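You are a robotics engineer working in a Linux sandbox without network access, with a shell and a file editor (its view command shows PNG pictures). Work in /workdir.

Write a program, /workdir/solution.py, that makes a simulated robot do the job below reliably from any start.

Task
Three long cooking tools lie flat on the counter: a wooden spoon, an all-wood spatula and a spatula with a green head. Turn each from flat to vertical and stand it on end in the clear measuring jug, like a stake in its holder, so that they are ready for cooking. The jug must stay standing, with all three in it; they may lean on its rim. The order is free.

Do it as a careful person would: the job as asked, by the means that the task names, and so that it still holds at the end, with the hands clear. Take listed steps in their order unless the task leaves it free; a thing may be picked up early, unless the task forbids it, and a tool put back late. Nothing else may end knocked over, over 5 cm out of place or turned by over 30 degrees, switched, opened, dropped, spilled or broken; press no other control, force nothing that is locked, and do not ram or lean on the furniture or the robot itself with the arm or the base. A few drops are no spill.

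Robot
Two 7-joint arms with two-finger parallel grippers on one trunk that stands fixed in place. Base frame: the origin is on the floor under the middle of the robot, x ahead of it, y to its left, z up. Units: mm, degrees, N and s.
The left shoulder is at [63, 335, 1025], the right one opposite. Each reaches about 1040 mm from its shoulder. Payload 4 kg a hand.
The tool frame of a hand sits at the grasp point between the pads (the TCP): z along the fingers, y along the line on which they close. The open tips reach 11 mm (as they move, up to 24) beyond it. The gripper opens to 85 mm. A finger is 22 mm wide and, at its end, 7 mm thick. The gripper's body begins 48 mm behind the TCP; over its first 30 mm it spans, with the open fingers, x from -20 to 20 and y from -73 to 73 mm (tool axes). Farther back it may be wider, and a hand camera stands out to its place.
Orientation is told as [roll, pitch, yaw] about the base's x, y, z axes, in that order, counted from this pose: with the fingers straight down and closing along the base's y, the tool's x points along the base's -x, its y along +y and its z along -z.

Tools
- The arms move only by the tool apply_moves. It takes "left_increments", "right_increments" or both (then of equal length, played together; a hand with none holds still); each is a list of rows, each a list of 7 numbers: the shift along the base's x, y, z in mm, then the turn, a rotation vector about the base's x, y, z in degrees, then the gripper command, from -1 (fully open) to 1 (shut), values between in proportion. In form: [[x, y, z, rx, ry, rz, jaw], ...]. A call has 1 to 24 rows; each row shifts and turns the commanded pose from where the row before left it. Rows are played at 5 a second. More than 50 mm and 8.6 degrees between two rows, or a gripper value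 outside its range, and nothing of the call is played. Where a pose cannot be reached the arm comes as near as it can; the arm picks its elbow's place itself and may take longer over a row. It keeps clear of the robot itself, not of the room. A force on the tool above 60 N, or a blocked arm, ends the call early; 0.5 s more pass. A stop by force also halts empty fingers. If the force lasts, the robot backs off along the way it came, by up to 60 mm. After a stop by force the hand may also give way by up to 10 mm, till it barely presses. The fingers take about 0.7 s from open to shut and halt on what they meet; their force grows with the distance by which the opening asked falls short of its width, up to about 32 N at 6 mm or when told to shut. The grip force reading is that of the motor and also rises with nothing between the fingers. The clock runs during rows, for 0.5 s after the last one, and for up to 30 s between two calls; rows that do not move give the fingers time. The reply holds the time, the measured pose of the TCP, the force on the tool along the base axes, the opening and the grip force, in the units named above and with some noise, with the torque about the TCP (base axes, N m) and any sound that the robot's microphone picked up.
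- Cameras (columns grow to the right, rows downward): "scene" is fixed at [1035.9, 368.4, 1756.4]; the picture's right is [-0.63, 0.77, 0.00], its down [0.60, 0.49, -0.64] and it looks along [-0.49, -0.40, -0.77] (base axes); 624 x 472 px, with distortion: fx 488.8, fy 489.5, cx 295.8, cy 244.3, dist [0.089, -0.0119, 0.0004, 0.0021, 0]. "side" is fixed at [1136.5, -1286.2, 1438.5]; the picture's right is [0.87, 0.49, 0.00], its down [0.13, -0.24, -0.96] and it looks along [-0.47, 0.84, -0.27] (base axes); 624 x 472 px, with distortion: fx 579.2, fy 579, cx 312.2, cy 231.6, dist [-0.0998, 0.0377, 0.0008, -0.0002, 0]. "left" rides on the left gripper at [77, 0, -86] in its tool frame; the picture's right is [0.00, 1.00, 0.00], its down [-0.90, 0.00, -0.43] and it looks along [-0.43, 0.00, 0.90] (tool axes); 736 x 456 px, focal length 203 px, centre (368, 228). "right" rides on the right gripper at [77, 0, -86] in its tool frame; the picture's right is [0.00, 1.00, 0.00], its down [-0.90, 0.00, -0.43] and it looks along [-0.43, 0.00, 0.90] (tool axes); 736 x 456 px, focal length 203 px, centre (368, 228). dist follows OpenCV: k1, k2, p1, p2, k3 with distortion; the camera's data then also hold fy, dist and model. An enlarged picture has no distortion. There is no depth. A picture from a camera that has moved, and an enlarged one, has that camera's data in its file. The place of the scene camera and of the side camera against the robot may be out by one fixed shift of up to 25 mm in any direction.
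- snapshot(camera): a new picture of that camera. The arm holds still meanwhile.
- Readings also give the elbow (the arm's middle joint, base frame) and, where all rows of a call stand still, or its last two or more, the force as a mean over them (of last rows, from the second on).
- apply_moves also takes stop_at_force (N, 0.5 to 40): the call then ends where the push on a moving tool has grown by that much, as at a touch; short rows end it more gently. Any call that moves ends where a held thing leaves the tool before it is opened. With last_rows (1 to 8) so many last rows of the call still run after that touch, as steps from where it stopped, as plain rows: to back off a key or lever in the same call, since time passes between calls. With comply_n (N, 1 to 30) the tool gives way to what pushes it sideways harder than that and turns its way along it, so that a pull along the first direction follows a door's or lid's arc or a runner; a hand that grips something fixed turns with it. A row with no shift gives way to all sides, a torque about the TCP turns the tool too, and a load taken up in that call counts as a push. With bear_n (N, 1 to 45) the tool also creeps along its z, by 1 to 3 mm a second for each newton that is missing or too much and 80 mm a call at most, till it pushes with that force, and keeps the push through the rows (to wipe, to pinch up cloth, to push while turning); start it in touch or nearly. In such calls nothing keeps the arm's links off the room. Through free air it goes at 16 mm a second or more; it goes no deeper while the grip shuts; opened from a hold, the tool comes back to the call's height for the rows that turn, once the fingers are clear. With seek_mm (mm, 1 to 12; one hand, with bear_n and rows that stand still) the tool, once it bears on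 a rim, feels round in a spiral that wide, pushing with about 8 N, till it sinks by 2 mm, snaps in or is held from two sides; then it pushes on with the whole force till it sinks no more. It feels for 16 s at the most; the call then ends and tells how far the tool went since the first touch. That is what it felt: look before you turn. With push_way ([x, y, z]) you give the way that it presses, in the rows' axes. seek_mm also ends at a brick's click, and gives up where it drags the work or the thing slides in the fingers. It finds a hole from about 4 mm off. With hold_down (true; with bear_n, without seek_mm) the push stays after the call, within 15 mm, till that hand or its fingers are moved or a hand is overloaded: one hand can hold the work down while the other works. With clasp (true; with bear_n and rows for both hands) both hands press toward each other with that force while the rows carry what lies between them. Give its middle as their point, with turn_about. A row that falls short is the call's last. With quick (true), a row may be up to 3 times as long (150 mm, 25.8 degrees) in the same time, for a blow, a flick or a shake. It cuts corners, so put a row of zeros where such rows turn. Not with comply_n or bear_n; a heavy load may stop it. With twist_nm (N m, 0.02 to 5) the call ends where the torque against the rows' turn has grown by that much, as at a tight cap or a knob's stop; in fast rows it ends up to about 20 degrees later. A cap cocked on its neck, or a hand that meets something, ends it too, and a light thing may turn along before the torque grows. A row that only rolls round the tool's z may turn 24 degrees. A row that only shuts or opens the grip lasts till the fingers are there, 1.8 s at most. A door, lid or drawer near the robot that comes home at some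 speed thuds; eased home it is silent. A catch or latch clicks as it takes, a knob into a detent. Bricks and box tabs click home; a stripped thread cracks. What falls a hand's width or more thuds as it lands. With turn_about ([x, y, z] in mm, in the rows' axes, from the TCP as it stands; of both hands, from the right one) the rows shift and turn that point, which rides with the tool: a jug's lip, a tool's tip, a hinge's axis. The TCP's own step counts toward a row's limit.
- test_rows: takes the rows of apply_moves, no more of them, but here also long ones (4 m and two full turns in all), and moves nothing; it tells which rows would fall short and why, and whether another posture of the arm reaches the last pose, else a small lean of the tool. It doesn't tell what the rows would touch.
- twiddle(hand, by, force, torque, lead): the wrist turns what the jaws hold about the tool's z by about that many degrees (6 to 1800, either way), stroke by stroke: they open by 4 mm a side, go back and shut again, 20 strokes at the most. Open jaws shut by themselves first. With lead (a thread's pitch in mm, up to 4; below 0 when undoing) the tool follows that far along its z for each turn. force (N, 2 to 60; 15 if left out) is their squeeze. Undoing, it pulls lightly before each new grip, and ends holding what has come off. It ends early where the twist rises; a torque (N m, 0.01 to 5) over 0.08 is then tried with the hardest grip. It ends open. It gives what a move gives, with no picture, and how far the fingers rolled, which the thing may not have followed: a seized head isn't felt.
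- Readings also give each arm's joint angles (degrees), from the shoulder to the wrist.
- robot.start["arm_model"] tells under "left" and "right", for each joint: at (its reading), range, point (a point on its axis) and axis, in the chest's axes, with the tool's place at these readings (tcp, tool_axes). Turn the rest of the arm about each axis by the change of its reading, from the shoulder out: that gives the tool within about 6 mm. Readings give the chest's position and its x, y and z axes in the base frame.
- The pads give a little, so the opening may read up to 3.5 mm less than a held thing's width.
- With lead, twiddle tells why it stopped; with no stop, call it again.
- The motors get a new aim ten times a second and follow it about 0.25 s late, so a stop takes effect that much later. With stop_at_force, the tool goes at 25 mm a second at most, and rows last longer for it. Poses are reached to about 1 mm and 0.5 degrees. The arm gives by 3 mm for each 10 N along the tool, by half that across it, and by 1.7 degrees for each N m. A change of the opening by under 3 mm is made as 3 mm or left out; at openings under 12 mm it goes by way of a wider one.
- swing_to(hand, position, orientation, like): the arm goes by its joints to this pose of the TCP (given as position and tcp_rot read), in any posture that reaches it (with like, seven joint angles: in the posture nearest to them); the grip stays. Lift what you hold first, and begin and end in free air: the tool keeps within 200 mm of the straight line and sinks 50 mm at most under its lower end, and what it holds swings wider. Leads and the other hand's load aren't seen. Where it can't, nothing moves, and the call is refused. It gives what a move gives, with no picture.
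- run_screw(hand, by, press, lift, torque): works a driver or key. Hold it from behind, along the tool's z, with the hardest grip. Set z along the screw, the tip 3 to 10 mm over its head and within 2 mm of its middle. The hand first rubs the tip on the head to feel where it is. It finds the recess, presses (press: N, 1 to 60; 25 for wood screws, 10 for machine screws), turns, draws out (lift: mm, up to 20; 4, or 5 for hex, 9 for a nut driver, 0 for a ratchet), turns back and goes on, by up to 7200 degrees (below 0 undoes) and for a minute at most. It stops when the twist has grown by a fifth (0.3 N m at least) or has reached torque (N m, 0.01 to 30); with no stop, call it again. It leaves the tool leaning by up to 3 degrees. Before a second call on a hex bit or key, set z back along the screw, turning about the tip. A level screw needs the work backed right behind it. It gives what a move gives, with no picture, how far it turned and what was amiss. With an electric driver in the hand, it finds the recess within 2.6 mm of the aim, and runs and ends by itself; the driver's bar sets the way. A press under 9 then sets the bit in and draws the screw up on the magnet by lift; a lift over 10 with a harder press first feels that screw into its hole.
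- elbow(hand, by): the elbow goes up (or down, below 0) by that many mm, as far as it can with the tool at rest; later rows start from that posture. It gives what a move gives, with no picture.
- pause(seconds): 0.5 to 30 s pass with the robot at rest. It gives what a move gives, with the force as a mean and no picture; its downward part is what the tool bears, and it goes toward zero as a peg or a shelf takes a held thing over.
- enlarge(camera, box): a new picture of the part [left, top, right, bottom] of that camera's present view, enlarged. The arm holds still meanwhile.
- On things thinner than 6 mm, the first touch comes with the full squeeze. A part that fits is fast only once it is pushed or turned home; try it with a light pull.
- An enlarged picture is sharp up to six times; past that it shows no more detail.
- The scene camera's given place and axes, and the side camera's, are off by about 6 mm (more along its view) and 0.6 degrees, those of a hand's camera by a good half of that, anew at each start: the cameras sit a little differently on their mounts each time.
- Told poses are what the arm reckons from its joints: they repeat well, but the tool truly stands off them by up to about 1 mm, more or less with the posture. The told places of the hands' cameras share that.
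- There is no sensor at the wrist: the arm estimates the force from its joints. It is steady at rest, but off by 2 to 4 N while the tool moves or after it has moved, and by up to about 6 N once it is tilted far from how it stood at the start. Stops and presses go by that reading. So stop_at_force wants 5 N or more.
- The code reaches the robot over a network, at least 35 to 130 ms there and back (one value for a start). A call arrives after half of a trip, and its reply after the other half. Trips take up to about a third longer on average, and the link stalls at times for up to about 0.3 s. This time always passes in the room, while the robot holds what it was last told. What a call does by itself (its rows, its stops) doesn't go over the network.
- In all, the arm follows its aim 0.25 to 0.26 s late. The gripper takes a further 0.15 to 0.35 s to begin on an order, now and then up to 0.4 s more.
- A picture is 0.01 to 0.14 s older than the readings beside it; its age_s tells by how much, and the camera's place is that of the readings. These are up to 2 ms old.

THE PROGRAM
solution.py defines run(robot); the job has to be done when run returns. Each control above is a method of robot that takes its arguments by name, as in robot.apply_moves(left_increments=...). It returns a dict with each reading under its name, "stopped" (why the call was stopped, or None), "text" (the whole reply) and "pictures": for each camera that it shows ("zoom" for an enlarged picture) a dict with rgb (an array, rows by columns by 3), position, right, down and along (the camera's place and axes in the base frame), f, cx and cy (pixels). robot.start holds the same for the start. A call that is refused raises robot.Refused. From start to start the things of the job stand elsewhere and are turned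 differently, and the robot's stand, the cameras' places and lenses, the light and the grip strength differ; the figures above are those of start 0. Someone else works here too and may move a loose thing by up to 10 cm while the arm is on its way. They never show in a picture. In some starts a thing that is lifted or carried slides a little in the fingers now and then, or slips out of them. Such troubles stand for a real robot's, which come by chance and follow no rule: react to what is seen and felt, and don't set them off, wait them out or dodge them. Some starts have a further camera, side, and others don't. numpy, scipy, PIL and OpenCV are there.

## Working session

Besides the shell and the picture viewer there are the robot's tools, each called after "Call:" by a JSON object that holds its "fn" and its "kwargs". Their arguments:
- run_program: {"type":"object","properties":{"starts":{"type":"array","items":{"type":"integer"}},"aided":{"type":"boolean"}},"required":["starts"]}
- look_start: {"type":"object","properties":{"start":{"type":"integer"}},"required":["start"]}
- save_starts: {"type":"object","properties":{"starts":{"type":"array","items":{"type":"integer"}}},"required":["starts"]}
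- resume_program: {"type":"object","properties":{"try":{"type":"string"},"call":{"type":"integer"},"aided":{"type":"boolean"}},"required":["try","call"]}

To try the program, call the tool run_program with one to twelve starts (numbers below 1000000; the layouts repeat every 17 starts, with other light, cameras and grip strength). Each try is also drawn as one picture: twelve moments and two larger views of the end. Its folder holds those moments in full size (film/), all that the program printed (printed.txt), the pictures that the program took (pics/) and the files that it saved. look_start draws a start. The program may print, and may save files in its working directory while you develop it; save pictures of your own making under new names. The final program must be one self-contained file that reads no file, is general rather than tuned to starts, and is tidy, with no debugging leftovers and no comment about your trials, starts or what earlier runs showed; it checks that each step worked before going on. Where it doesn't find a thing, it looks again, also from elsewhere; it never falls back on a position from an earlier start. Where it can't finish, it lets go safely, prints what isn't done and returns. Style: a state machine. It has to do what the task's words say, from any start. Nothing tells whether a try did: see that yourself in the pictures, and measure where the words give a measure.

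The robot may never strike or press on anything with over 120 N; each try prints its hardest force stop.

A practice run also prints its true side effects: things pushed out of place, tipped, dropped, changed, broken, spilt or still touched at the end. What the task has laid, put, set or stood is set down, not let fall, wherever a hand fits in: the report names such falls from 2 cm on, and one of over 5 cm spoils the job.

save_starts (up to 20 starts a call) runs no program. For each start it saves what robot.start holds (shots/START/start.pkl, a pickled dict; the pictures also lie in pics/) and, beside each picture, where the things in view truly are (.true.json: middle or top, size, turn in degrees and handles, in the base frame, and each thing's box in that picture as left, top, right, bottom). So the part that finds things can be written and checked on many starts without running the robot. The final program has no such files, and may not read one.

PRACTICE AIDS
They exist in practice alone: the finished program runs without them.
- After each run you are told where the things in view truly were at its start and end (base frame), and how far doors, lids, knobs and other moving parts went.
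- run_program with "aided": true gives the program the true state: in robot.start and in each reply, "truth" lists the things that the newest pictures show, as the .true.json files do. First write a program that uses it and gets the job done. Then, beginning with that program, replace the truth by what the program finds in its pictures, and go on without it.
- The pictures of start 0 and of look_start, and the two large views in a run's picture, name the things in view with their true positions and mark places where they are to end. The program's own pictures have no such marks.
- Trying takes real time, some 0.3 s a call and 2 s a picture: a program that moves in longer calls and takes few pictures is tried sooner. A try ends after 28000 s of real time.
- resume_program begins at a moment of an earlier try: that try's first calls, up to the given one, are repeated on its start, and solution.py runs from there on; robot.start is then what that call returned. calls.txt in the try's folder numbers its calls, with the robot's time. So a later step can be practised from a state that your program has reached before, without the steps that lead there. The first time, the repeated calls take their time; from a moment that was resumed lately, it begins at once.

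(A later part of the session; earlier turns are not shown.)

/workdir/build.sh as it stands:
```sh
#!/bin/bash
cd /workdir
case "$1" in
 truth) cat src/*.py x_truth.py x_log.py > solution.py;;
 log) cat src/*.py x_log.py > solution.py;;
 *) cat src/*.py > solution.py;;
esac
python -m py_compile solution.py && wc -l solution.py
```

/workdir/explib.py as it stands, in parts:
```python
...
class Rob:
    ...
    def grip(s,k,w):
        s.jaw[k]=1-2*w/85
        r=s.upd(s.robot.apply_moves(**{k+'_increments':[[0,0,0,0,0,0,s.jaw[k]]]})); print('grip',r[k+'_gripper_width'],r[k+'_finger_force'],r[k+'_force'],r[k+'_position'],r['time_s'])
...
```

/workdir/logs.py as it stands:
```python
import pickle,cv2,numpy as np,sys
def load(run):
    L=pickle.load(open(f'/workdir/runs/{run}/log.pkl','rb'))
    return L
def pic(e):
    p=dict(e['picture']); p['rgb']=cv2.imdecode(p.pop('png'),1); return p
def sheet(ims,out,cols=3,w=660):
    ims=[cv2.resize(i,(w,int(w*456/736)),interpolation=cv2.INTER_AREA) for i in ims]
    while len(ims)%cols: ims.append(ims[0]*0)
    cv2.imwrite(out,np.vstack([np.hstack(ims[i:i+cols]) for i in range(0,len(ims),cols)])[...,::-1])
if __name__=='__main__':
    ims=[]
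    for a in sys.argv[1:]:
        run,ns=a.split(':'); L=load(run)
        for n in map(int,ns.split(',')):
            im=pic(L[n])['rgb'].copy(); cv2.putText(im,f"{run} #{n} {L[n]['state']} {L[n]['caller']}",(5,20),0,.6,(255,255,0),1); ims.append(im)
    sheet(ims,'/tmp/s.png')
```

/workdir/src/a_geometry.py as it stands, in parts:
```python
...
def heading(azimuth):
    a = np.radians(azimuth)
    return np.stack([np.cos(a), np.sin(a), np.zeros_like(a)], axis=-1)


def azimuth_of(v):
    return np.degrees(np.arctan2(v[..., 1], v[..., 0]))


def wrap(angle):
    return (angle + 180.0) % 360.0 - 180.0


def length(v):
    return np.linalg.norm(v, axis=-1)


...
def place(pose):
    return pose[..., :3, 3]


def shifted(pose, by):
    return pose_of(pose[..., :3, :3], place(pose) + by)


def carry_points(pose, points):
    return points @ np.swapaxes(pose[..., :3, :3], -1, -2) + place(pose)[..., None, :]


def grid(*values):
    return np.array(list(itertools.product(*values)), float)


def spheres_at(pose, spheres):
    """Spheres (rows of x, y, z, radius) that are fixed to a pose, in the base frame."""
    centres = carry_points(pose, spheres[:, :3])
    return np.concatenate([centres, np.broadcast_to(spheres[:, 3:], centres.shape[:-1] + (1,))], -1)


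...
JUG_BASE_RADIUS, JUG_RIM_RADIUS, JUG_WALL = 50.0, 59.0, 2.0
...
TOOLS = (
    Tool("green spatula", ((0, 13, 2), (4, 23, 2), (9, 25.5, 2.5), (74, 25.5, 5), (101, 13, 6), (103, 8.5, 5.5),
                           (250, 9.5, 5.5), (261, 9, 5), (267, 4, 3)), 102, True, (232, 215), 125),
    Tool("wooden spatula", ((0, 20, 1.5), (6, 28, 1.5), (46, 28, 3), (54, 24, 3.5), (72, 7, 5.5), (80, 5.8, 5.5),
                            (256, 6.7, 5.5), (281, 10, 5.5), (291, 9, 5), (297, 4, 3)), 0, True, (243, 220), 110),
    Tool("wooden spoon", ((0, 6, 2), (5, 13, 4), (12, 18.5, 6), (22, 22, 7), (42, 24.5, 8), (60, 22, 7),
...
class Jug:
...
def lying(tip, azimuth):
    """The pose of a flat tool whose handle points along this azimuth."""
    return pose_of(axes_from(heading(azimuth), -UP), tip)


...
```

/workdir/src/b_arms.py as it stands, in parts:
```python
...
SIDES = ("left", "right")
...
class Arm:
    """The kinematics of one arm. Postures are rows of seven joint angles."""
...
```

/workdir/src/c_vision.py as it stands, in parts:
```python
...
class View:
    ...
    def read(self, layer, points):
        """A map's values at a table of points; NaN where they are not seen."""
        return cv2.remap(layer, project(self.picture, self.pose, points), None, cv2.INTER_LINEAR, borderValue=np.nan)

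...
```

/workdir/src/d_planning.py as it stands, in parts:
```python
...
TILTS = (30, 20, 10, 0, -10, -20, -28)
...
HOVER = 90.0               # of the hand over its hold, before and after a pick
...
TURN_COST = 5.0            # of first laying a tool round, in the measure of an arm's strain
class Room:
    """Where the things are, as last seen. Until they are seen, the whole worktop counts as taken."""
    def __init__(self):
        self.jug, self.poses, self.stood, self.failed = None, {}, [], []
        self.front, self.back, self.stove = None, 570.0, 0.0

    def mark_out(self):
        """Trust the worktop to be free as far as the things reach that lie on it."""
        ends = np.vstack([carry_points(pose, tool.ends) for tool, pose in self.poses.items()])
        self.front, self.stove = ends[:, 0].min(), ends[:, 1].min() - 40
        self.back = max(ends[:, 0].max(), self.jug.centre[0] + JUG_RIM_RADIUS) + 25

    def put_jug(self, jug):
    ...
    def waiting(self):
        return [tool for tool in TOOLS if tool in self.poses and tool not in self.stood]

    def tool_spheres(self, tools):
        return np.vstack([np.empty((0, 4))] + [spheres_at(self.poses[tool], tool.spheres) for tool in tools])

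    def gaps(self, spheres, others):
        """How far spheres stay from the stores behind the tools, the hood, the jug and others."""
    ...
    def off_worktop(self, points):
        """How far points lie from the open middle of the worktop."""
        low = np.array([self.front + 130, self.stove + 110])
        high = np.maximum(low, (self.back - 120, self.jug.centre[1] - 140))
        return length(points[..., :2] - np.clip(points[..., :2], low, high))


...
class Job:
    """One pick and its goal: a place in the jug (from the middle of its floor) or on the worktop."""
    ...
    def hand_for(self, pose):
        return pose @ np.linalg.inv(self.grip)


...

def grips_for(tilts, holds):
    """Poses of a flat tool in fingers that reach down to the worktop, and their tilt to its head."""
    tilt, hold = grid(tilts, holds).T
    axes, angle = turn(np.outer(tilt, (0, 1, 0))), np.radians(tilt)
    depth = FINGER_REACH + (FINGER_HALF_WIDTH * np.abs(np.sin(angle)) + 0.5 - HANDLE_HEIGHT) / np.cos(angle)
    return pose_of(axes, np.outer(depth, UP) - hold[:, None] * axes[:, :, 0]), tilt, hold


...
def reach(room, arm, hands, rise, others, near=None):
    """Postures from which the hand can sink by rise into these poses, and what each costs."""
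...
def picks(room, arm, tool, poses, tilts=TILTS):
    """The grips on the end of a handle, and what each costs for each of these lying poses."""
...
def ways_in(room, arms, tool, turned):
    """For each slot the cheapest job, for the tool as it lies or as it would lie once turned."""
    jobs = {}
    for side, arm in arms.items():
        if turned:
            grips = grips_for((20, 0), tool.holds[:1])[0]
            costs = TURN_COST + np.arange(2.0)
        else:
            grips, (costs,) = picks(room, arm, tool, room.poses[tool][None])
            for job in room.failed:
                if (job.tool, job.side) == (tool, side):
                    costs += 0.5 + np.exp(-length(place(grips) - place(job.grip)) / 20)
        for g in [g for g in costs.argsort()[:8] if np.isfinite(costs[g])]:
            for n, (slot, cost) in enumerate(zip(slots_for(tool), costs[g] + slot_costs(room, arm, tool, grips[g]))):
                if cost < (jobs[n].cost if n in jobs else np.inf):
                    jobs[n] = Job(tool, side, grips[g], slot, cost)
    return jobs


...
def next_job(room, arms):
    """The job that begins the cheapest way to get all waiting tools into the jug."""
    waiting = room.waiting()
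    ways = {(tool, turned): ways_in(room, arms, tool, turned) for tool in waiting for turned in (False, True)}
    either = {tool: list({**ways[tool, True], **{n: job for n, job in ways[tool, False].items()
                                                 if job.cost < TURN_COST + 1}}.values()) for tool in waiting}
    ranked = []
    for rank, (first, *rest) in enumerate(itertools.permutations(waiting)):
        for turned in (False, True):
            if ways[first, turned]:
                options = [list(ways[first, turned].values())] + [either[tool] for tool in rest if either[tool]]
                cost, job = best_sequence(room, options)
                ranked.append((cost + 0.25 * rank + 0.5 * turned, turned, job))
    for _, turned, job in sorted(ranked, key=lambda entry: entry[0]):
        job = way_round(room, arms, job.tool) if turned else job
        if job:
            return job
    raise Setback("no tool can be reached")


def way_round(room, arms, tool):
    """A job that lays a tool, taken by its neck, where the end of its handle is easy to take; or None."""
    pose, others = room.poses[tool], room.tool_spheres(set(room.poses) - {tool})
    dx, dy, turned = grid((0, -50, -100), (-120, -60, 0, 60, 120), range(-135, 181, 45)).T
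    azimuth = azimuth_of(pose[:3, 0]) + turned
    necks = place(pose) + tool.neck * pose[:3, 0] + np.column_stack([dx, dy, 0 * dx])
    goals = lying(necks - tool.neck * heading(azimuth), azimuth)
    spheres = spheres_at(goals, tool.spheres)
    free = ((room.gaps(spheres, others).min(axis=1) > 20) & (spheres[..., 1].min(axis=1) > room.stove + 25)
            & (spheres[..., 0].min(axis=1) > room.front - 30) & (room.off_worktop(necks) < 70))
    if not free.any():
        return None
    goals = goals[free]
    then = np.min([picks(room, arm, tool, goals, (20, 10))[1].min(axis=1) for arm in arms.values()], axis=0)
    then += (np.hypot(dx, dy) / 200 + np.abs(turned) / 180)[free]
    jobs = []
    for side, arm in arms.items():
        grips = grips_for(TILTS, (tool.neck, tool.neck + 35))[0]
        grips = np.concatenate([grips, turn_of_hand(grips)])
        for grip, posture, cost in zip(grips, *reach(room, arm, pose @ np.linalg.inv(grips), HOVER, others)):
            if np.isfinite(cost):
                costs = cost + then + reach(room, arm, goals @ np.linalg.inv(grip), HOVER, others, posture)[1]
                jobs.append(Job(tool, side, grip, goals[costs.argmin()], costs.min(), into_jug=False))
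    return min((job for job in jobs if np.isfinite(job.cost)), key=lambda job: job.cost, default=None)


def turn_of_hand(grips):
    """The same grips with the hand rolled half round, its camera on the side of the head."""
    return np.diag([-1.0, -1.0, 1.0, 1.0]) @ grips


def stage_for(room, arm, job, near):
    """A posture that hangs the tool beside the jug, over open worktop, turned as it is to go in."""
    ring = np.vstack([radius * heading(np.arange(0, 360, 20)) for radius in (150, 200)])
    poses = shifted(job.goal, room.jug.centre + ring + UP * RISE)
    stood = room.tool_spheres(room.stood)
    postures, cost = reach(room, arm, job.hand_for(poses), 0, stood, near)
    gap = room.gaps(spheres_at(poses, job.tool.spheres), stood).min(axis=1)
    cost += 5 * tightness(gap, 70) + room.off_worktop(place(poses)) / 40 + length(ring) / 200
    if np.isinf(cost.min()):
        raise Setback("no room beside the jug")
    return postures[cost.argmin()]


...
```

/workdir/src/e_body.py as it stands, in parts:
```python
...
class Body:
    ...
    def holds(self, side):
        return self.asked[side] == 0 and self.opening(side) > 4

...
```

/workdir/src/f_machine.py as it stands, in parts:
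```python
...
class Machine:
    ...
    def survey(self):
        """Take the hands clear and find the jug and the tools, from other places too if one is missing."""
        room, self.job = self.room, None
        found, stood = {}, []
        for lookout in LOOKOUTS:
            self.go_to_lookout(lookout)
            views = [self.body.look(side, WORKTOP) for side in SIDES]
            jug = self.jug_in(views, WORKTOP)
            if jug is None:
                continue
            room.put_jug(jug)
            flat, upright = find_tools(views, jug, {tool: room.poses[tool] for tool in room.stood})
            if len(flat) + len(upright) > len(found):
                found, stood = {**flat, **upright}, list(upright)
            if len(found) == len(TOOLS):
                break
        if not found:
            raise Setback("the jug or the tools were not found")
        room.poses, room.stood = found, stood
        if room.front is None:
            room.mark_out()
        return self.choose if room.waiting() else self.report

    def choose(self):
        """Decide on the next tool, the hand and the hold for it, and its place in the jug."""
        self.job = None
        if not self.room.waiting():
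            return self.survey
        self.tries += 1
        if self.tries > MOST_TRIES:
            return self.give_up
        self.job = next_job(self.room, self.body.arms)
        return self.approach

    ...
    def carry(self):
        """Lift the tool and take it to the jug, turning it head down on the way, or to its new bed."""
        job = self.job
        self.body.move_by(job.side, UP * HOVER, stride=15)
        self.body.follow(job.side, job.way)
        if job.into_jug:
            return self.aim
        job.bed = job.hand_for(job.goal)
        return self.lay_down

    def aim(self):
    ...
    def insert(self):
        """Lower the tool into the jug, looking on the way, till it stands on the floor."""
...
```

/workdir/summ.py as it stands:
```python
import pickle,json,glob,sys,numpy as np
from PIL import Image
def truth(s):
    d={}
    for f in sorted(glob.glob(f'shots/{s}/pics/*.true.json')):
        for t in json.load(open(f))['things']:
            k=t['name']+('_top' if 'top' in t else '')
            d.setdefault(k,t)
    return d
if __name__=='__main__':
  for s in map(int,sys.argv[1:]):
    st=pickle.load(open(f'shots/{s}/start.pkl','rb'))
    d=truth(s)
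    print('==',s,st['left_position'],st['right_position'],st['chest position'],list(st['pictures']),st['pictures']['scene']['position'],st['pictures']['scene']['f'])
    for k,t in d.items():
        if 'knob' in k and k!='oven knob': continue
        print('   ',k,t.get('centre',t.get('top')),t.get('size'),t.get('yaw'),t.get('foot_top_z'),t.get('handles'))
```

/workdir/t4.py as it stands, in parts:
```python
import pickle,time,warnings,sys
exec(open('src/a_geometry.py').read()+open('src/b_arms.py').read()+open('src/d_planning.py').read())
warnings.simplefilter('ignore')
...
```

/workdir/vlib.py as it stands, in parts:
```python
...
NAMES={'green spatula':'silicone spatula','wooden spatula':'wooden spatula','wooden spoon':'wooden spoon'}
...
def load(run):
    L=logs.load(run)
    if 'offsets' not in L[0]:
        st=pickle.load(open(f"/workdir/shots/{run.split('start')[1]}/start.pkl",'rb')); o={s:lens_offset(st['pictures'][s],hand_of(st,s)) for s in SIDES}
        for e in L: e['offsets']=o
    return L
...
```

View /tmp/s.png

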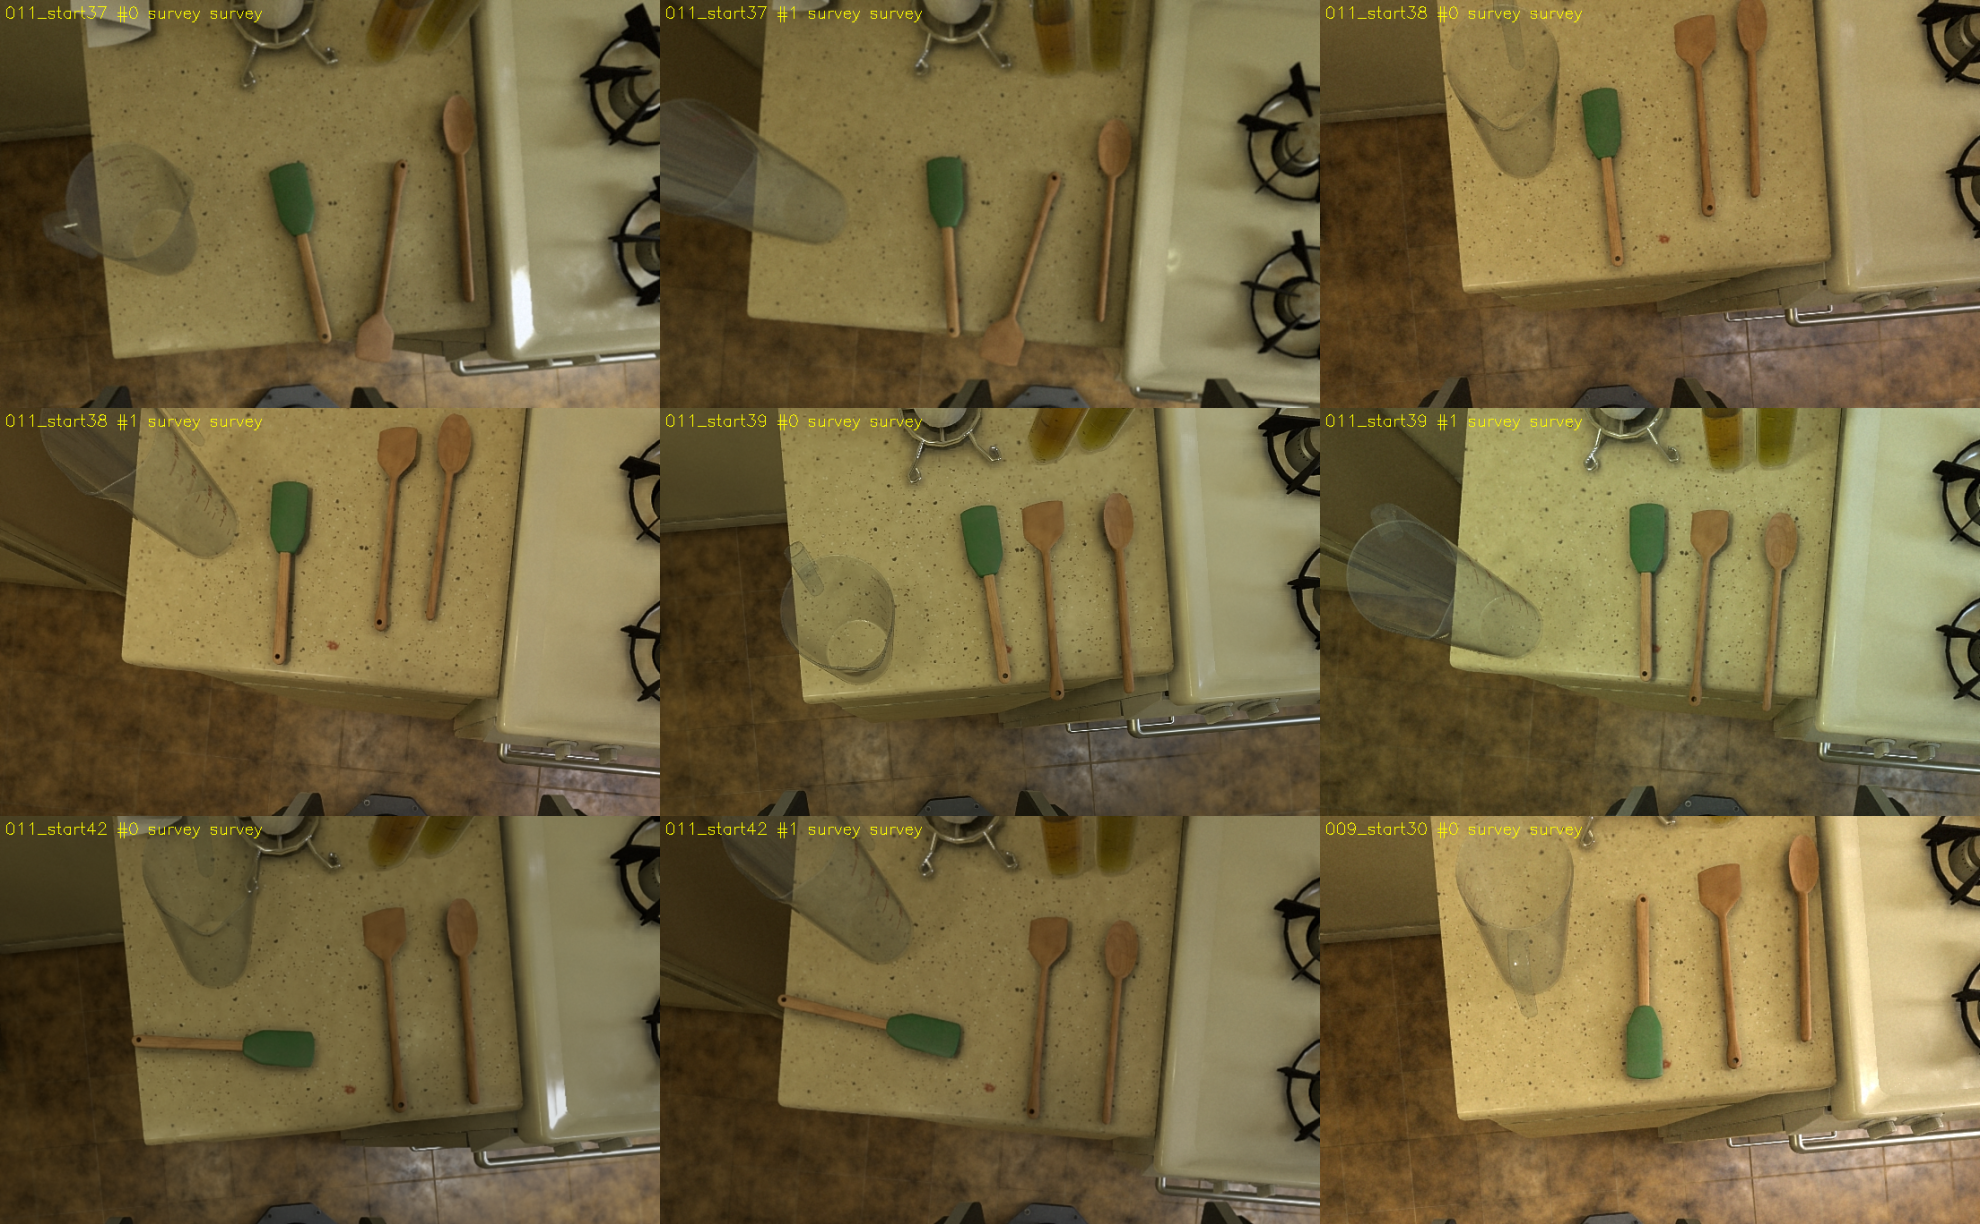

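```bash
cd /workdir && cat > tp.py <<'E'
"""planner coverage: target tool moved / dropped"""
import sys,time,pickle,copy
from vlib import *
from summ import truth as truth_of
KNOB={0:(505,-385),1:(405,-435),2:(455,-385),3:(405,-335),4:(505,-385),5:(505,-385),6:(505,-385),7:(455,-435),8:(455,-385),9:(455,-335),10:(505,-385),11:(555,-385),12:(455,-385),13:(555,-385),14:(505,-435),15:(455,-435),16:(455,-435)}
def layout(n):
    st=pickle.load(open(f'/workdir/shots/{n}/start.pkl','rb')); d=truth_of(n); room=Room()
    for tool in TOOLS:
        t=d[NAMES[tool.name]]; c=np.array(t['centre']); c[2]=921
        room.poses[tool]=lying(c+heading(t['yaw'])*tool.size/2,t['yaw']+180)
    j=d['measuring jug_top']; room.jug=Jug(np.array(j['top']),j['yaw']); room.mark_out()
    return room,{k:Arm(st,k) for k in SIDES},d
def plausible(n,room,tool,pose):
    kx,ky=KNOB[n]; sp=spheres_at(pose,tool.spheres); R=copy.copy(room); R.back=kx+440
    return R.gaps(sp,room.tool_spheres(set(room.poses)-{tool})).min()>5 and sp[:,1].min()>ky+160 and sp[:,0].min()>kx+15 and sp[:,1].max()<ky+690
def mid(tool,p): return place(p)+p[:3,0]*tool.size/2
def finish(room,arms,log):
    for _ in range(8):
        if not room.waiting(): return True
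        try: job=next_job(room,arms)
        except Setback: return False
        log.append(job)
        if job.into_jug: room.poses[job.tool]=shifted(job.goal,room.jug.centre); room.stood.append(job.tool)
        else: room.poses[job.tool]=job.goal
def cases(n,k,ang,seed=0):
    room,arms,d=layout(n); rng=np.random.default_rng(seed+n); states=[]
    while room.waiting():
        job=next_job(room,arms); states.append((copy.deepcopy(room),job.tool))
        if job.into_jug: room.poses[job.tool]=shifted(job.goal,room.jug.centre); room.stood.append(job.tool)
        else: room.poses[job.tool]=job.goal
    for i in range(k):
        R,tool=states[i%len(states)]; R=copy.deepcopy(R)
        for _ in range(200):
            p=R.poses[tool]; az=azimuth_of(p[:3,0])+rng.uniform(-ang,ang)
            q=lying(mid(tool,p)+heading(rng.uniform(0,360))*rng.uniform(55,100)-heading(az)*tool.size/2,az)
            if plausible(n,R,tool,q): R.poses[tool]=q; yield R,arms,tool; break
if __name__=='__main__':
    part,k,ang=map(int,sys.argv[1:4]); bad=[]; tot=0; turns=0; t0=time.time()
    for n in range(part,17,2):
        for R,arms,tool in cases(n,k,ang):
            if hasattr(R,'extend'): R.extend()
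            tot+=1; R0=copy.deepcopy(R); log=[]
            if not finish(R,arms,log):
                bad.append((n,{t.name:p for t,p in R0.poses.items()},[t.name for t in R0.stood]))
                print(n,'back',round(R.back),'jug',R.jug.centre[:2],[(t.name,mid(t,R.poses[t])[:2].round(),round(azimuth_of(R.poses[t][:3,0]))) for t in R.waiting()],len(log))
            turns+=sum(not j.into_jug for j in log)
    print('bad',len(bad),'of',tot,'turns',turns,'s',round(time.time()-t0)); pickle.dump(bad,open(f'/tmp/bad{part}.pkl','wb'))
E
(timeout 560 python tp.py 0 12 0 > /tmp/p0.txt 2>&1 & timeout 560 python tp.py 1 12 0 > /tmp/p1.txt 2>&1; wait); cat /tmp/p0.txt /tmp/p1.txt
```

```text
0 back 966 jug [712. 219.] [('green spatula', array([785., 106.]), 180)] 2
0 back 966 jug [712. 219.] [('green spatula', array([804., 132.]), 180)] 2
6 back 932 jug [665. 189.] [('wooden spoon', array([ 760., -104.]), -12)] 0
8 back 879 jug [795. 190.] [('green spatula', array([708., 137.]), 82)] 2
12 back 846 jug [607. 198.] [('green spatula', array([692., 117.]), 180)] 2
bad 5 of 108 turns 14 s 246
7 back 810 jug [617. 126.] [('green spatula', array([728.,   2.]), 180)] 2
13 back 963 jug [795. 196.] [('green spatula', array([738.,  34.]), -4), ('wooden spatula', array([ 789., -101.]), 180)] 8
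13 back 963 jug [795. 196.] [('green spatula', array([767., -76.]), -94)] 0
13 back 963 jug [795. 196.] [('green spatula', array([824.,  -8.]), -4)] 0
15 back 846 jug [721. 149.] [('green spatula', array([670.,  53.]), 109)] 2
bad 5 of 96 turns 33 s 249
```

```bash
cd /workdir && cat > tp2.py <<'E'
from tp import *
bad=pickle.load(open('/tmp/bad0.pkl','rb'))+pickle.load(open('/tmp/bad1.pkl','rb'))
def why(room,arms,tool):
    pose, others = room.poses[tool], room.tool_spheres(set(room.poses) - {tool})
    out=[]
    for side,arm in arms.items():
        for hold in (tool.neck-18,tool.neck,tool.neck+35,190,tool.holds[0],tool.size-15):
            g=grips_for(TILTS,(hold,))[0]; g=np.concatenate([g,turn_of_hand(g)])
            c=reach(room,arm,pose@np.linalg.inv(g),HOVER,others)[1]; out.append(f"{side[0]}{hold}:{np.isfinite(c).sum()}")
    return ' '.join(out)
for n,poses,stood in bad:
    room,arms,d=layout(n); room.poses={BYNAME[k]:p for k,p in poses.items()}; room.stood=[BYNAME[k] for k in stood]
    R=copy.deepcopy(room); log=[]; ok=finish(R,arms,log); print('==',n,ok,[(j.tool.name,j.side,j.into_jug,round(j.cost,1)) for j in log])
    for tool in R.waiting():
        print('  ',tool.name,mid(tool,R.poses[tool])[:2],round(azimuth_of(R.poses[tool][:3,0])))
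        print('    then',why(room,arms,tool),way_round(room,arms,tool) is not None); print('    now ',why(R,arms,tool))
E
timeout 500 python tp2.py
```

```text
== 0 False [('wooden spatula', 'left', True, np.float64(0.6)), ('wooden spoon', 'right', True, np.float64(3.8))]
   green spatula [785.  106.4] 180
    then l107:0 l125:0 l160:0 l190:0 l232:0 l252:0 r107:0 r125:0 r160:0 r190:0 r232:0 r252:0 False
    now  l107:0 l125:0 l160:0 l190:0 l232:0 l252:0 r107:0 r125:0 r160:0 r190:0 r232:0 r252:0
== 0 False [('wooden spatula', 'left', True, np.float64(0.6)), ('wooden spoon', 'right', True, np.float64(3.8))]
   green spatula [803.9 132.2] 180
    then l107:0 l125:0 l160:0 l190:0 l232:0 l252:0 r107:0 r125:0 r160:0 r190:0 r232:0 r252:0 False
    now  l107:0 l125:0 l160:0 l190:0 l232:0 l252:0 r107:0 r125:0 r160:0 r190:0 r232:0 r252:0
== 6 False []
   wooden spoon [ 759.9 -104.1] -12
    then l94:4 l112:2 l147:0 l190:0 l250:0 l284:0 r94:6 r112:6 r147:4 r190:2 r250:0 r284:0 False
    now  l94:4 l112:2 l147:0 l190:0 l250:0 l284:0 r94:6 r112:6 r147:4 r190:2 r250:0 r284:0
== 8 False [('wooden spatula', 'left', True, np.float64(2.1)), ('wooden spoon', 'right', True, np.float64(0.8))]
   green spatula [707.7 137. ] 82
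    then l107:0 l125:0 l160:0 l190:0 l232:0 l252:0 r107:0 r125:0 r160:0 r190:0 r232:0 r252:0 False
    now  l107:0 l125:0 l160:0 l190:0 l232:0 l252:0 r107:0 r125:0 r160:0 r190:0 r232:0 r252:0
== 12 False [('wooden spatula', 'right', True, np.float64(0.1)), ('wooden spoon', 'right', True, np.float64(3.1))]
   green spatula [692.4 116.8] 180
    then l107:0 l125:0 l160:0 l190:0 l232:0 l252:0 r107:0 r125:0 r160:0 r190:0 r232:0 r252:0 False
    now  l107:0 l125:0 l160:0 l190:0 l232:0 l252:0 r107:0 r125:0 r160:0 r190:0 r232:0 r252:0
== 7 False [('wooden spatula', 'right', True, np.float64(0.1)), ('wooden spoon', 'right', True, np.float64(0.8))]
   green spatula [728.3   2.2] 180
    then l107:3 l125:3 l160:2 l190:0 l232:0 l252:2 r107:2 r125:3 r160:2 r190:0 r232:0 r252:2 True
    now  l107:0 l125:0 l160:0 l190:0 l232:0 l252:2 r107:0 r125:0 r160:0 r190:0 r232:0 r252:2
== 13 None [('wooden spoon', 'right', True, np.float64(0.7)), ('wooden spatula', 'right', False, np.float64(0.4)), ('wooden spatula', 'right', False, np.float64(0.1)), ('wooden spatula', 'right', False, np.float64(0.1)), ('wooden spatula', 'right', False, np.float64(0.1)), ('wooden spatula', 'right', False, np.float64(0.1)), ('wooden spatula', 'right', False, np.float64(0.1)), ('wooden spatula', 'right', False, np.float64(0.1))]
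   green spatula [738.  34.] -4
    then l107:5 l125:4 l160:4 l190:2 l232:0 l252:0 r107:4 r125:2 r160:2 r190:0 r232:0 r252:0 False
    now  l107:5 l125:4 l160:4 l190:2 l232:0 l252:0 r107:4 r125:2 r160:2 r190:0 r232:0 r252:0
   wooden spatula [ 788.6 -101.3] 180
    then l92:0 l110:0 l145:0 l190:0 l243:2 l282:2 r92:0 r110:0 r145:2 r190:4 r243:4 r282:6 True
    now  l92:0 l110:0 l145:0 l190:2 l243:2 l282:4 r92:2 r110:2 r145:4 r190:4 r243:6 r282:8
== 13 False []
   green spatula [766.8 -76.3] -94
    then l107:0 l125:0 l160:0 l190:0 l232:0 l252:0 r107:0 r125:0 r160:0 r190:0 r232:0 r252:0 False
    now  l107:0 l125:0 l160:0 l190:0 l232:0 l252:0 r107:0 r125:0 r160:0 r190:0 r232:0 r252:0
== 13 False []
   green spatula [824.4  -7.6] -4
    then l107:2 l125:0 l160:0 l190:0 l232:0 l252:0 r107:2 r125:0 r160:0 r190:0 r232:0 r252:0 False
    now  l107:2 l125:0 l160:0 l190:0 l232:0 l252:0 r107:2 r125:0 r160:0 r190:0 r232:0 r252:0
== 15 False [('wooden spatula', 'right', True, np.float64(5.0)), ('wooden spoon', 'right', True, np.float64(1.9))]
   green spatula [670.   52.9] 109
    then l107:1 l125:0 l160:0 l190:0 l232:0 l252:1 r107:0 r125:0 r160:0 r190:0 r232:0 r252:0 False
    now  l107:1 l125:0 l160:0 l190:0 l232:0 l252:1 r107:0 r125:0 r160:0 r190:0 r232:0 r252:0
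```

```bash
cd /workdir && cat > tp3.py <<'E'
from tp import *
bad=pickle.load(open('/tmp/bad0.pkl','rb'))+pickle.load(open('/tmp/bad1.pkl','rb'))
for i in map(int,sys.argv[1:]):
    n,poses,stood=bad[i]
    room,arms,d=layout(n); room.poses={BYNAME[k]:p for k,p in poses.items()}; room.stood=[BYNAME[k] for k in stood]
    print('==',n,room.front,room.back,room.stove,room.jug)
    for t,p in room.poses.items(): print('  ',t.name,t in room.stood,mid(t,p),azimuth_of(p[:3,0]).round())
    for tool in room.waiting():
        for turned in (0,1):
            w=ways_in(room,arms,tool,turned); print(tool.name,turned,len(w),np.sort([j.cost for j in w.values()])[:5])
        pose, others = room.poses[tool], room.tool_spheres(set(room.poses) - {tool})
        dx, dy, turned = grid((0, -50, -100), (-120, -60, 0, 60, 120), range(-135, 181, 45)).T
        azimuth = azimuth_of(pose[:3, 0]) + turned
        necks = place(pose) + tool.neck * pose[:3, 0] + np.column_stack([dx, dy, 0 * dx])
        goals = lying(necks - tool.neck * heading(azimuth), azimuth)
        spheres = spheres_at(goals, tool.spheres)
        c=[(room.gaps(spheres, others).min(axis=1) > 20) , (spheres[..., 1].min(axis=1) > room.stove + 25), (spheres[..., 0].min(axis=1) > room.front - 30) , (room.off_worktop(necks) < 70)]
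        free=np.all(c,0); print('   free',[x.sum() for x in c],free.sum())
        if free.any():
            then = np.min([picks(room, arm, tool, goals[free], (20, 10))[1].min(axis=1) for arm in arms.values()], axis=0); print('   then',np.isfinite(then).sum(),wrap(azimuth[free][np.isfinite(then)]).round())
E
timeout 500 python tp3.py 2 6 8
```

```text
== 6 567.5 932.2330663097039 -268.08279777725517 Jug(centre=array([665., 189., 919.]), handle=32.0)
   green spatula True [ 713.2  189.  1050.3] 0.0
   wooden spatula True [ 629.  153. 1065.] -135.0
   wooden spoon False [ 759.9 -104.1  921. ] -12.0
wooden spoon 0 0 []
wooden spoon 1 61 [5.4 5.4 5.5 5.5 6.7]
   free [np.int64(109), np.int64(75), np.int64(85), np.int64(80)] 35
   then 12 [ 168. -147.  123.  168. -147. -102.  168. -147. -102.  168.  123. -102.]
== 13 604.8251992903134 963.2951154458087 -255.82422545832011 Jug(centre=array([795., 196., 919.]), handle=177.0)
   green spatula False [738.  34. 921.] -4.0
   wooden spatula False [ 838.6 -101.3  921. ] 180.0
   wooden spoon False [ 789. -208.  921.] 177.0
green spatula 0 0 []
green spatula 1 19 [5.  5.1 5.2 5.2 5.2]
   free [np.int64(51), np.int64(120), np.int64(80), np.int64(64)] 17
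   then 8 [-139.  176.  131.  176.  176. -139.  131.  131.]
wooden spatula 0 9 [0.3 0.3 0.5 0.6 0.7]
wooden spatula 1 18 [5.2 5.2 5.2 5.2 5.2]
   free [np.int64(4), np.int64(75), np.int64(120), np.int64(96)] 4
   then 4 [-180. -180. -180. -180.]
wooden spoon 0 30 [0.6 0.7 0.7 0.7 0.7]
wooden spoon 1 71 [5.1 5.1 5.1 5.1 5.1]
   free [np.int64(48), np.int64(36), np.int64(115), np.int64(72)] 5
   then 3 [177. 177. 177.]
== 13 604.8251992903134 963.2951154458087 -255.82422545832011 Jug(centre=array([795., 196., 919.]), handle=177.0)
   green spatula False [824.4  -7.6 921. ] -4.0
   wooden spatula True [ 845.9  196.  1065. ] 0.0
   wooden spoon True [ 795.   145.  1064.1] -90.0
green spatula 0 0 []
green spatula 1 12 [5.2 5.3 5.5 5.6 5.6]
   free [np.int64(80), np.int64(114), np.int64(120), np.int64(120)] 74
   then 32 [-139.  176. -139.  131.  176. -139.  176. -139.  176. -139.  131.  176. -139.  131.  176. -139.  131.  176.  176. -139.  131.  176. -139.  -94.  131.  176. -139.  -94.
  131.  176.  176.  131.]
```

```bash
cd /workdir && python - <<'E'
def sub(f,a,b):
    s=open(f).read(); assert s.count(a)==1,(f,a,s.count(a)); open(f,'w').write(s.replace(a,b))
f='src/d_planning.py'
s=open(f).read()
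a=s.index('def way_round('); b=s.index('def stage_for(')
s=s[:a]+'''def beds_for(room, arms, tool):
    """Free places near a lying tool, and their costs: low where the end of its handle would be easy to take."""
    pose, others = room.poses[tool], room.tool_spheres(set(room.poses) - {tool})
    dx, dy, turned = grid((0, -50, -100), (-120, -60, 0, 60, 120), range(-150, 181, 30)).T
    azimuth = azimuth_of(pose[:3, 0]) + turned
    necks = place(pose) + tool.neck * pose[:3, 0] + np.column_stack([dx, dy, 0 * dx])
    beds = lying(necks - tool.neck * heading(azimuth), azimuth)
    spheres, effort = spheres_at(beds, tool.spheres), np.hypot(dx, dy) / 200 + np.abs(turned) / 180
    free = ((room.gaps(spheres, others).min(axis=1) > 15) & (spheres[..., 1].min(axis=1) > room.stove + 25)
            & (spheres[..., 0].min(axis=1) > room.front - 30) & (room.off_worktop(necks) < 70) & (effort > 0.2))
    if not free.any():
        return beds[free], effort[free]
    taken = np.min([picks(room, arm, tool, beds[free], (20, 10))[1].min(axis=1) for arm in arms.values()], axis=0)
    halfway = 2 * TURN_COST + (dx / 25 + np.abs(wrap(azimuth - 180)) / 45 + room.off_worktop(necks) / 25)[free]
    return beds[free], np.minimum(taken + effort[free], halfway)


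def way_round(room, arms, tool):
    """A job that takes a tool wherever it can be held, by its neck if possible, and lays it better; or None."""
    pose, others = room.poses[tool], room.tool_spheres(set(room.poses) - {tool})
    beds, then = beds_for(room, arms, tool)
    grips, tilt, hold = grips_for(range(-50, 51, 10), np.linspace(tool.neck - 12, tool.size - 15, 7))
    grips = np.concatenate([grips, np.diag([-1.0, -1.0, 1.0, 1.0]) @ grips])
    awkward = np.tile((tilt / 50) ** 2 + (hold - tool.neck) / 50, 2)
    jobs = []
    for side, arm in arms.items() if len(beds) else ():
        postures, costs = reach(room, arm, pose @ np.linalg.inv(grips), HOVER, others)
        for g in cheapest(costs + awkward, 12):
            laid = then + reach(room, arm, beds @ np.linalg.inv(grips[g]), HOVER, others, postures[g])[1]
            job = Job(tool, side, grips[g], beds[laid.argmin()], costs[g] + awkward[g] + laid.min(), into_jug=False)
            job.cost += room.misgiving(tool, side, grips[g])
            jobs.append(job)
    return min((job for job in jobs if np.isfinite(job.cost)), key=lambda job: job.cost, default=None)


'''+s[b:]
open(f,'w').write(s)
sub(f,'''def grips_for(''','''def cheapest(costs, count):
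    return [n for n in costs.argsort()[:count] if np.isfinite(costs[n])]


def grips_for(''')
sub(f,'''            costs = TURN_COST + np.arange(2.0)
''','''            costs = TURN_COST * (1 + room.turned.count(tool)) + np.arange(2.0)
''')
sub(f,'''            for job in room.failed:
                if (job.tool, job.side) == (tool, side):
                    costs += 0.5 + np.exp(-length(place(grips) - place(job.grip)) / 20)
        for g in [g for g in costs.argsort()[:8] if np.isfinite(costs[g])]:
''','''            costs += room.misgiving(tool, side, grips)
        for g in cheapest(costs, 8):
''')
sub(f,'''        self.jug, self.poses, self.stood, self.failed = None, {}, [], []
''','''        self.jug, self.poses = None, {}
        self.stood, self.turned, self.failed = [], [], []
''')
sub(f,'''        """Trust the worktop to be free as far as the things reach that lie on it."""
        ends = np.vstack([carry_points(pose, tool.ends) for tool, pose in self.poses.items()])
        self.front, self.stove = ends[:, 0].min(), ends[:, 1].min() - 40
        self.back = max(ends[:, 0].max(), self.jug.centre[0] + JUG_RIM_RADIUS) + 25
''','''        """Trust the worktop as far as the things reached that lay on it at first; to the back, at any time."""
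        ends = np.vstack([carry_points(self.poses[tool], tool.ends) for tool in self.waiting()])
        if self.front is None:
            self.front, self.stove = ends[:, 0].min(), ends[:, 1].min() - 40
        self.back = max(self.back, ends[:, 0].max() + 25, self.jug.centre[0] + JUG_RIM_RADIUS + 25)
''')
sub(f,'''    def tool_spheres(self, tools):''','''    def misgiving(self, tool, side, grips):
        """An added cost for grips like those with which this hand has failed."""
        return sum(0.5 + np.exp(-length(place(grips) - place(job.grip)) / 20)
                   for job in self.failed if (job.tool, job.side) == (tool, side))

    def tool_spheres(self, tools):''')
sub(f,'''                ranked.append((cost + 0.25 * rank + 0.5 * turned, turned, job))''',
'''                hurry = 0 if ways[first, False] else 3
                ranked.append((cost + 0.25 * rank + 0.5 * turned - hurry, turned, job))''')
f='src/f_machine.py'
sub(f,'''        if room.front is None:
            room.mark_out()
''','')
sub(f,'''        self.job = next_job(''','''        self.room.mark_out()
        self.job = next_job(''')
sub(f,'''        job.bed = job.hand_for(job.goal)
''','''        job.bed = job.hand_for(job.goal)
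        self.room.turned.append(job.tool)
''')
s=open('tp.py').read()
s=s.replace("        try: job=next_job(room,arms)","        room.mark_out()\n        try: job=next_job(room,arms)").replace("else: room.poses[job.tool]=job.goal","else: room.poses[job.tool]=job.goal; room.turned.append(job.tool)")
s=s.replace("states.append((copy.deepcopy(room),job.tool))","states.append((copy.deepcopy(room),job.tool))")
open('tp.py','w').write(s)
E
timeout 500 python - <<'E'
import os; os.chdir('/workdir')
import sys; sys.path.insert(0,'.')
from tp import *
bad=pickle.load(open('/tmp/bad0.pkl','rb'))+pickle.load(open('/tmp/bad1.pkl','rb')); pickle.dump(bad,open('/workdir/bad_a.pkl','wb'))
for n,poses,stood in bad:
    room,arms,d=layout(n); room.poses={BYNAME[k]:p for k,p in poses.items()}; room.stood=[BYNAME[k] for k in stood]
    t0=time.time(); log=[]; ok=finish(room,arms,log); print('==',n,ok,round(time.time()-t0),[(j.tool.name[:10],j.side[0],round(float(j.cost),1))+(() if j.into_jug else (round(np.linalg.inv(j.grip)[0,3]),round(np.degrees(np.arctan2(-j.grip[2,0],j.grip[0,0]))),round(azimuth_of(j.goal[:3,0])))) for j in log])
E
```

```text
== 0 False 3 [('wooden spa', 'l', 0.6), ('wooden spo', 'r', 3.8)]
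== 0 False 3 [('wooden spa', 'l', 0.6), ('wooden spo', 'r', 3.8)]
== 6 True 2 [('wooden spo', 'r', 5.9, 96, -10, 108), ('wooden spo', 'r', 3.4)]
== 8 True 7 [('green spat', 'r', 13.4, 96, -40, -38), ('wooden spa', 'l', 2.1), ('green spat', 'l', 1.0, 113, 0, -128), ('green spat', 'l', 0.2), ('wooden spo', 'r', 1.1)]
== 12 True 7 [('green spat', 'r', 8.2, 269, 140, 180), ('green spat', 'l', 0.1), ('wooden spa', 'r', 0.1), ('wooden spo', 'r', 2.9)]
== 7 True 9 [('green spat', 'r', 1.9, 144, 160, -150), ('green spat', 'l', 0.4), ('wooden spa', 'r', 0.2), ('wooden spo', 'r', 0.9)]
== 13 True 4 [('green spat', 'l', 4.4, 152, -20, -94), ('wooden spa', 'l', 1.4), ('wooden spo', 'r', 2.6), ('green spat', 'r', 2.1)]
== 13 True 1 [('green spat', 'r', 4.4, 199, 140, -124), ('green spat', 'r', 0.9)]
== 13 True 2 [('green spat', 'l', 4.9, 143, -40, -94), ('green spat', 'r', 1.5)]
== 15 True 9 [('green spat', 'l', 6.8, 264, 30, 139), ('wooden spa', 'r', 1.2, 98, 0, 151), ('green spat', 'r', 0.5), ('wooden spa', 'r', 0.3), ('wooden spo', 'r', 1.9)]
```

```bash
cd /workdir && ./build.sh log && sed -i 's/def cases(n,k,ang,seed=0)/def cases(n,k,ang,seed=100)/' tp.py && (nohup sh -c 'python tp.py 0 15 0 > /tmp/p0.txt 2>&1; python tp.py 0 9 50 > /tmp/p2.txt 2>&1' >/dev/null 2>&1 &) ; (nohup sh -c 'python tp.py 1 15 0 > /tmp/p1.txt 2>&1; python tp.py 1 9 50 > /tmp/p3.txt 2>&1' >/dev/null 2>&1 &)
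```

```text
1356 solution.py
```

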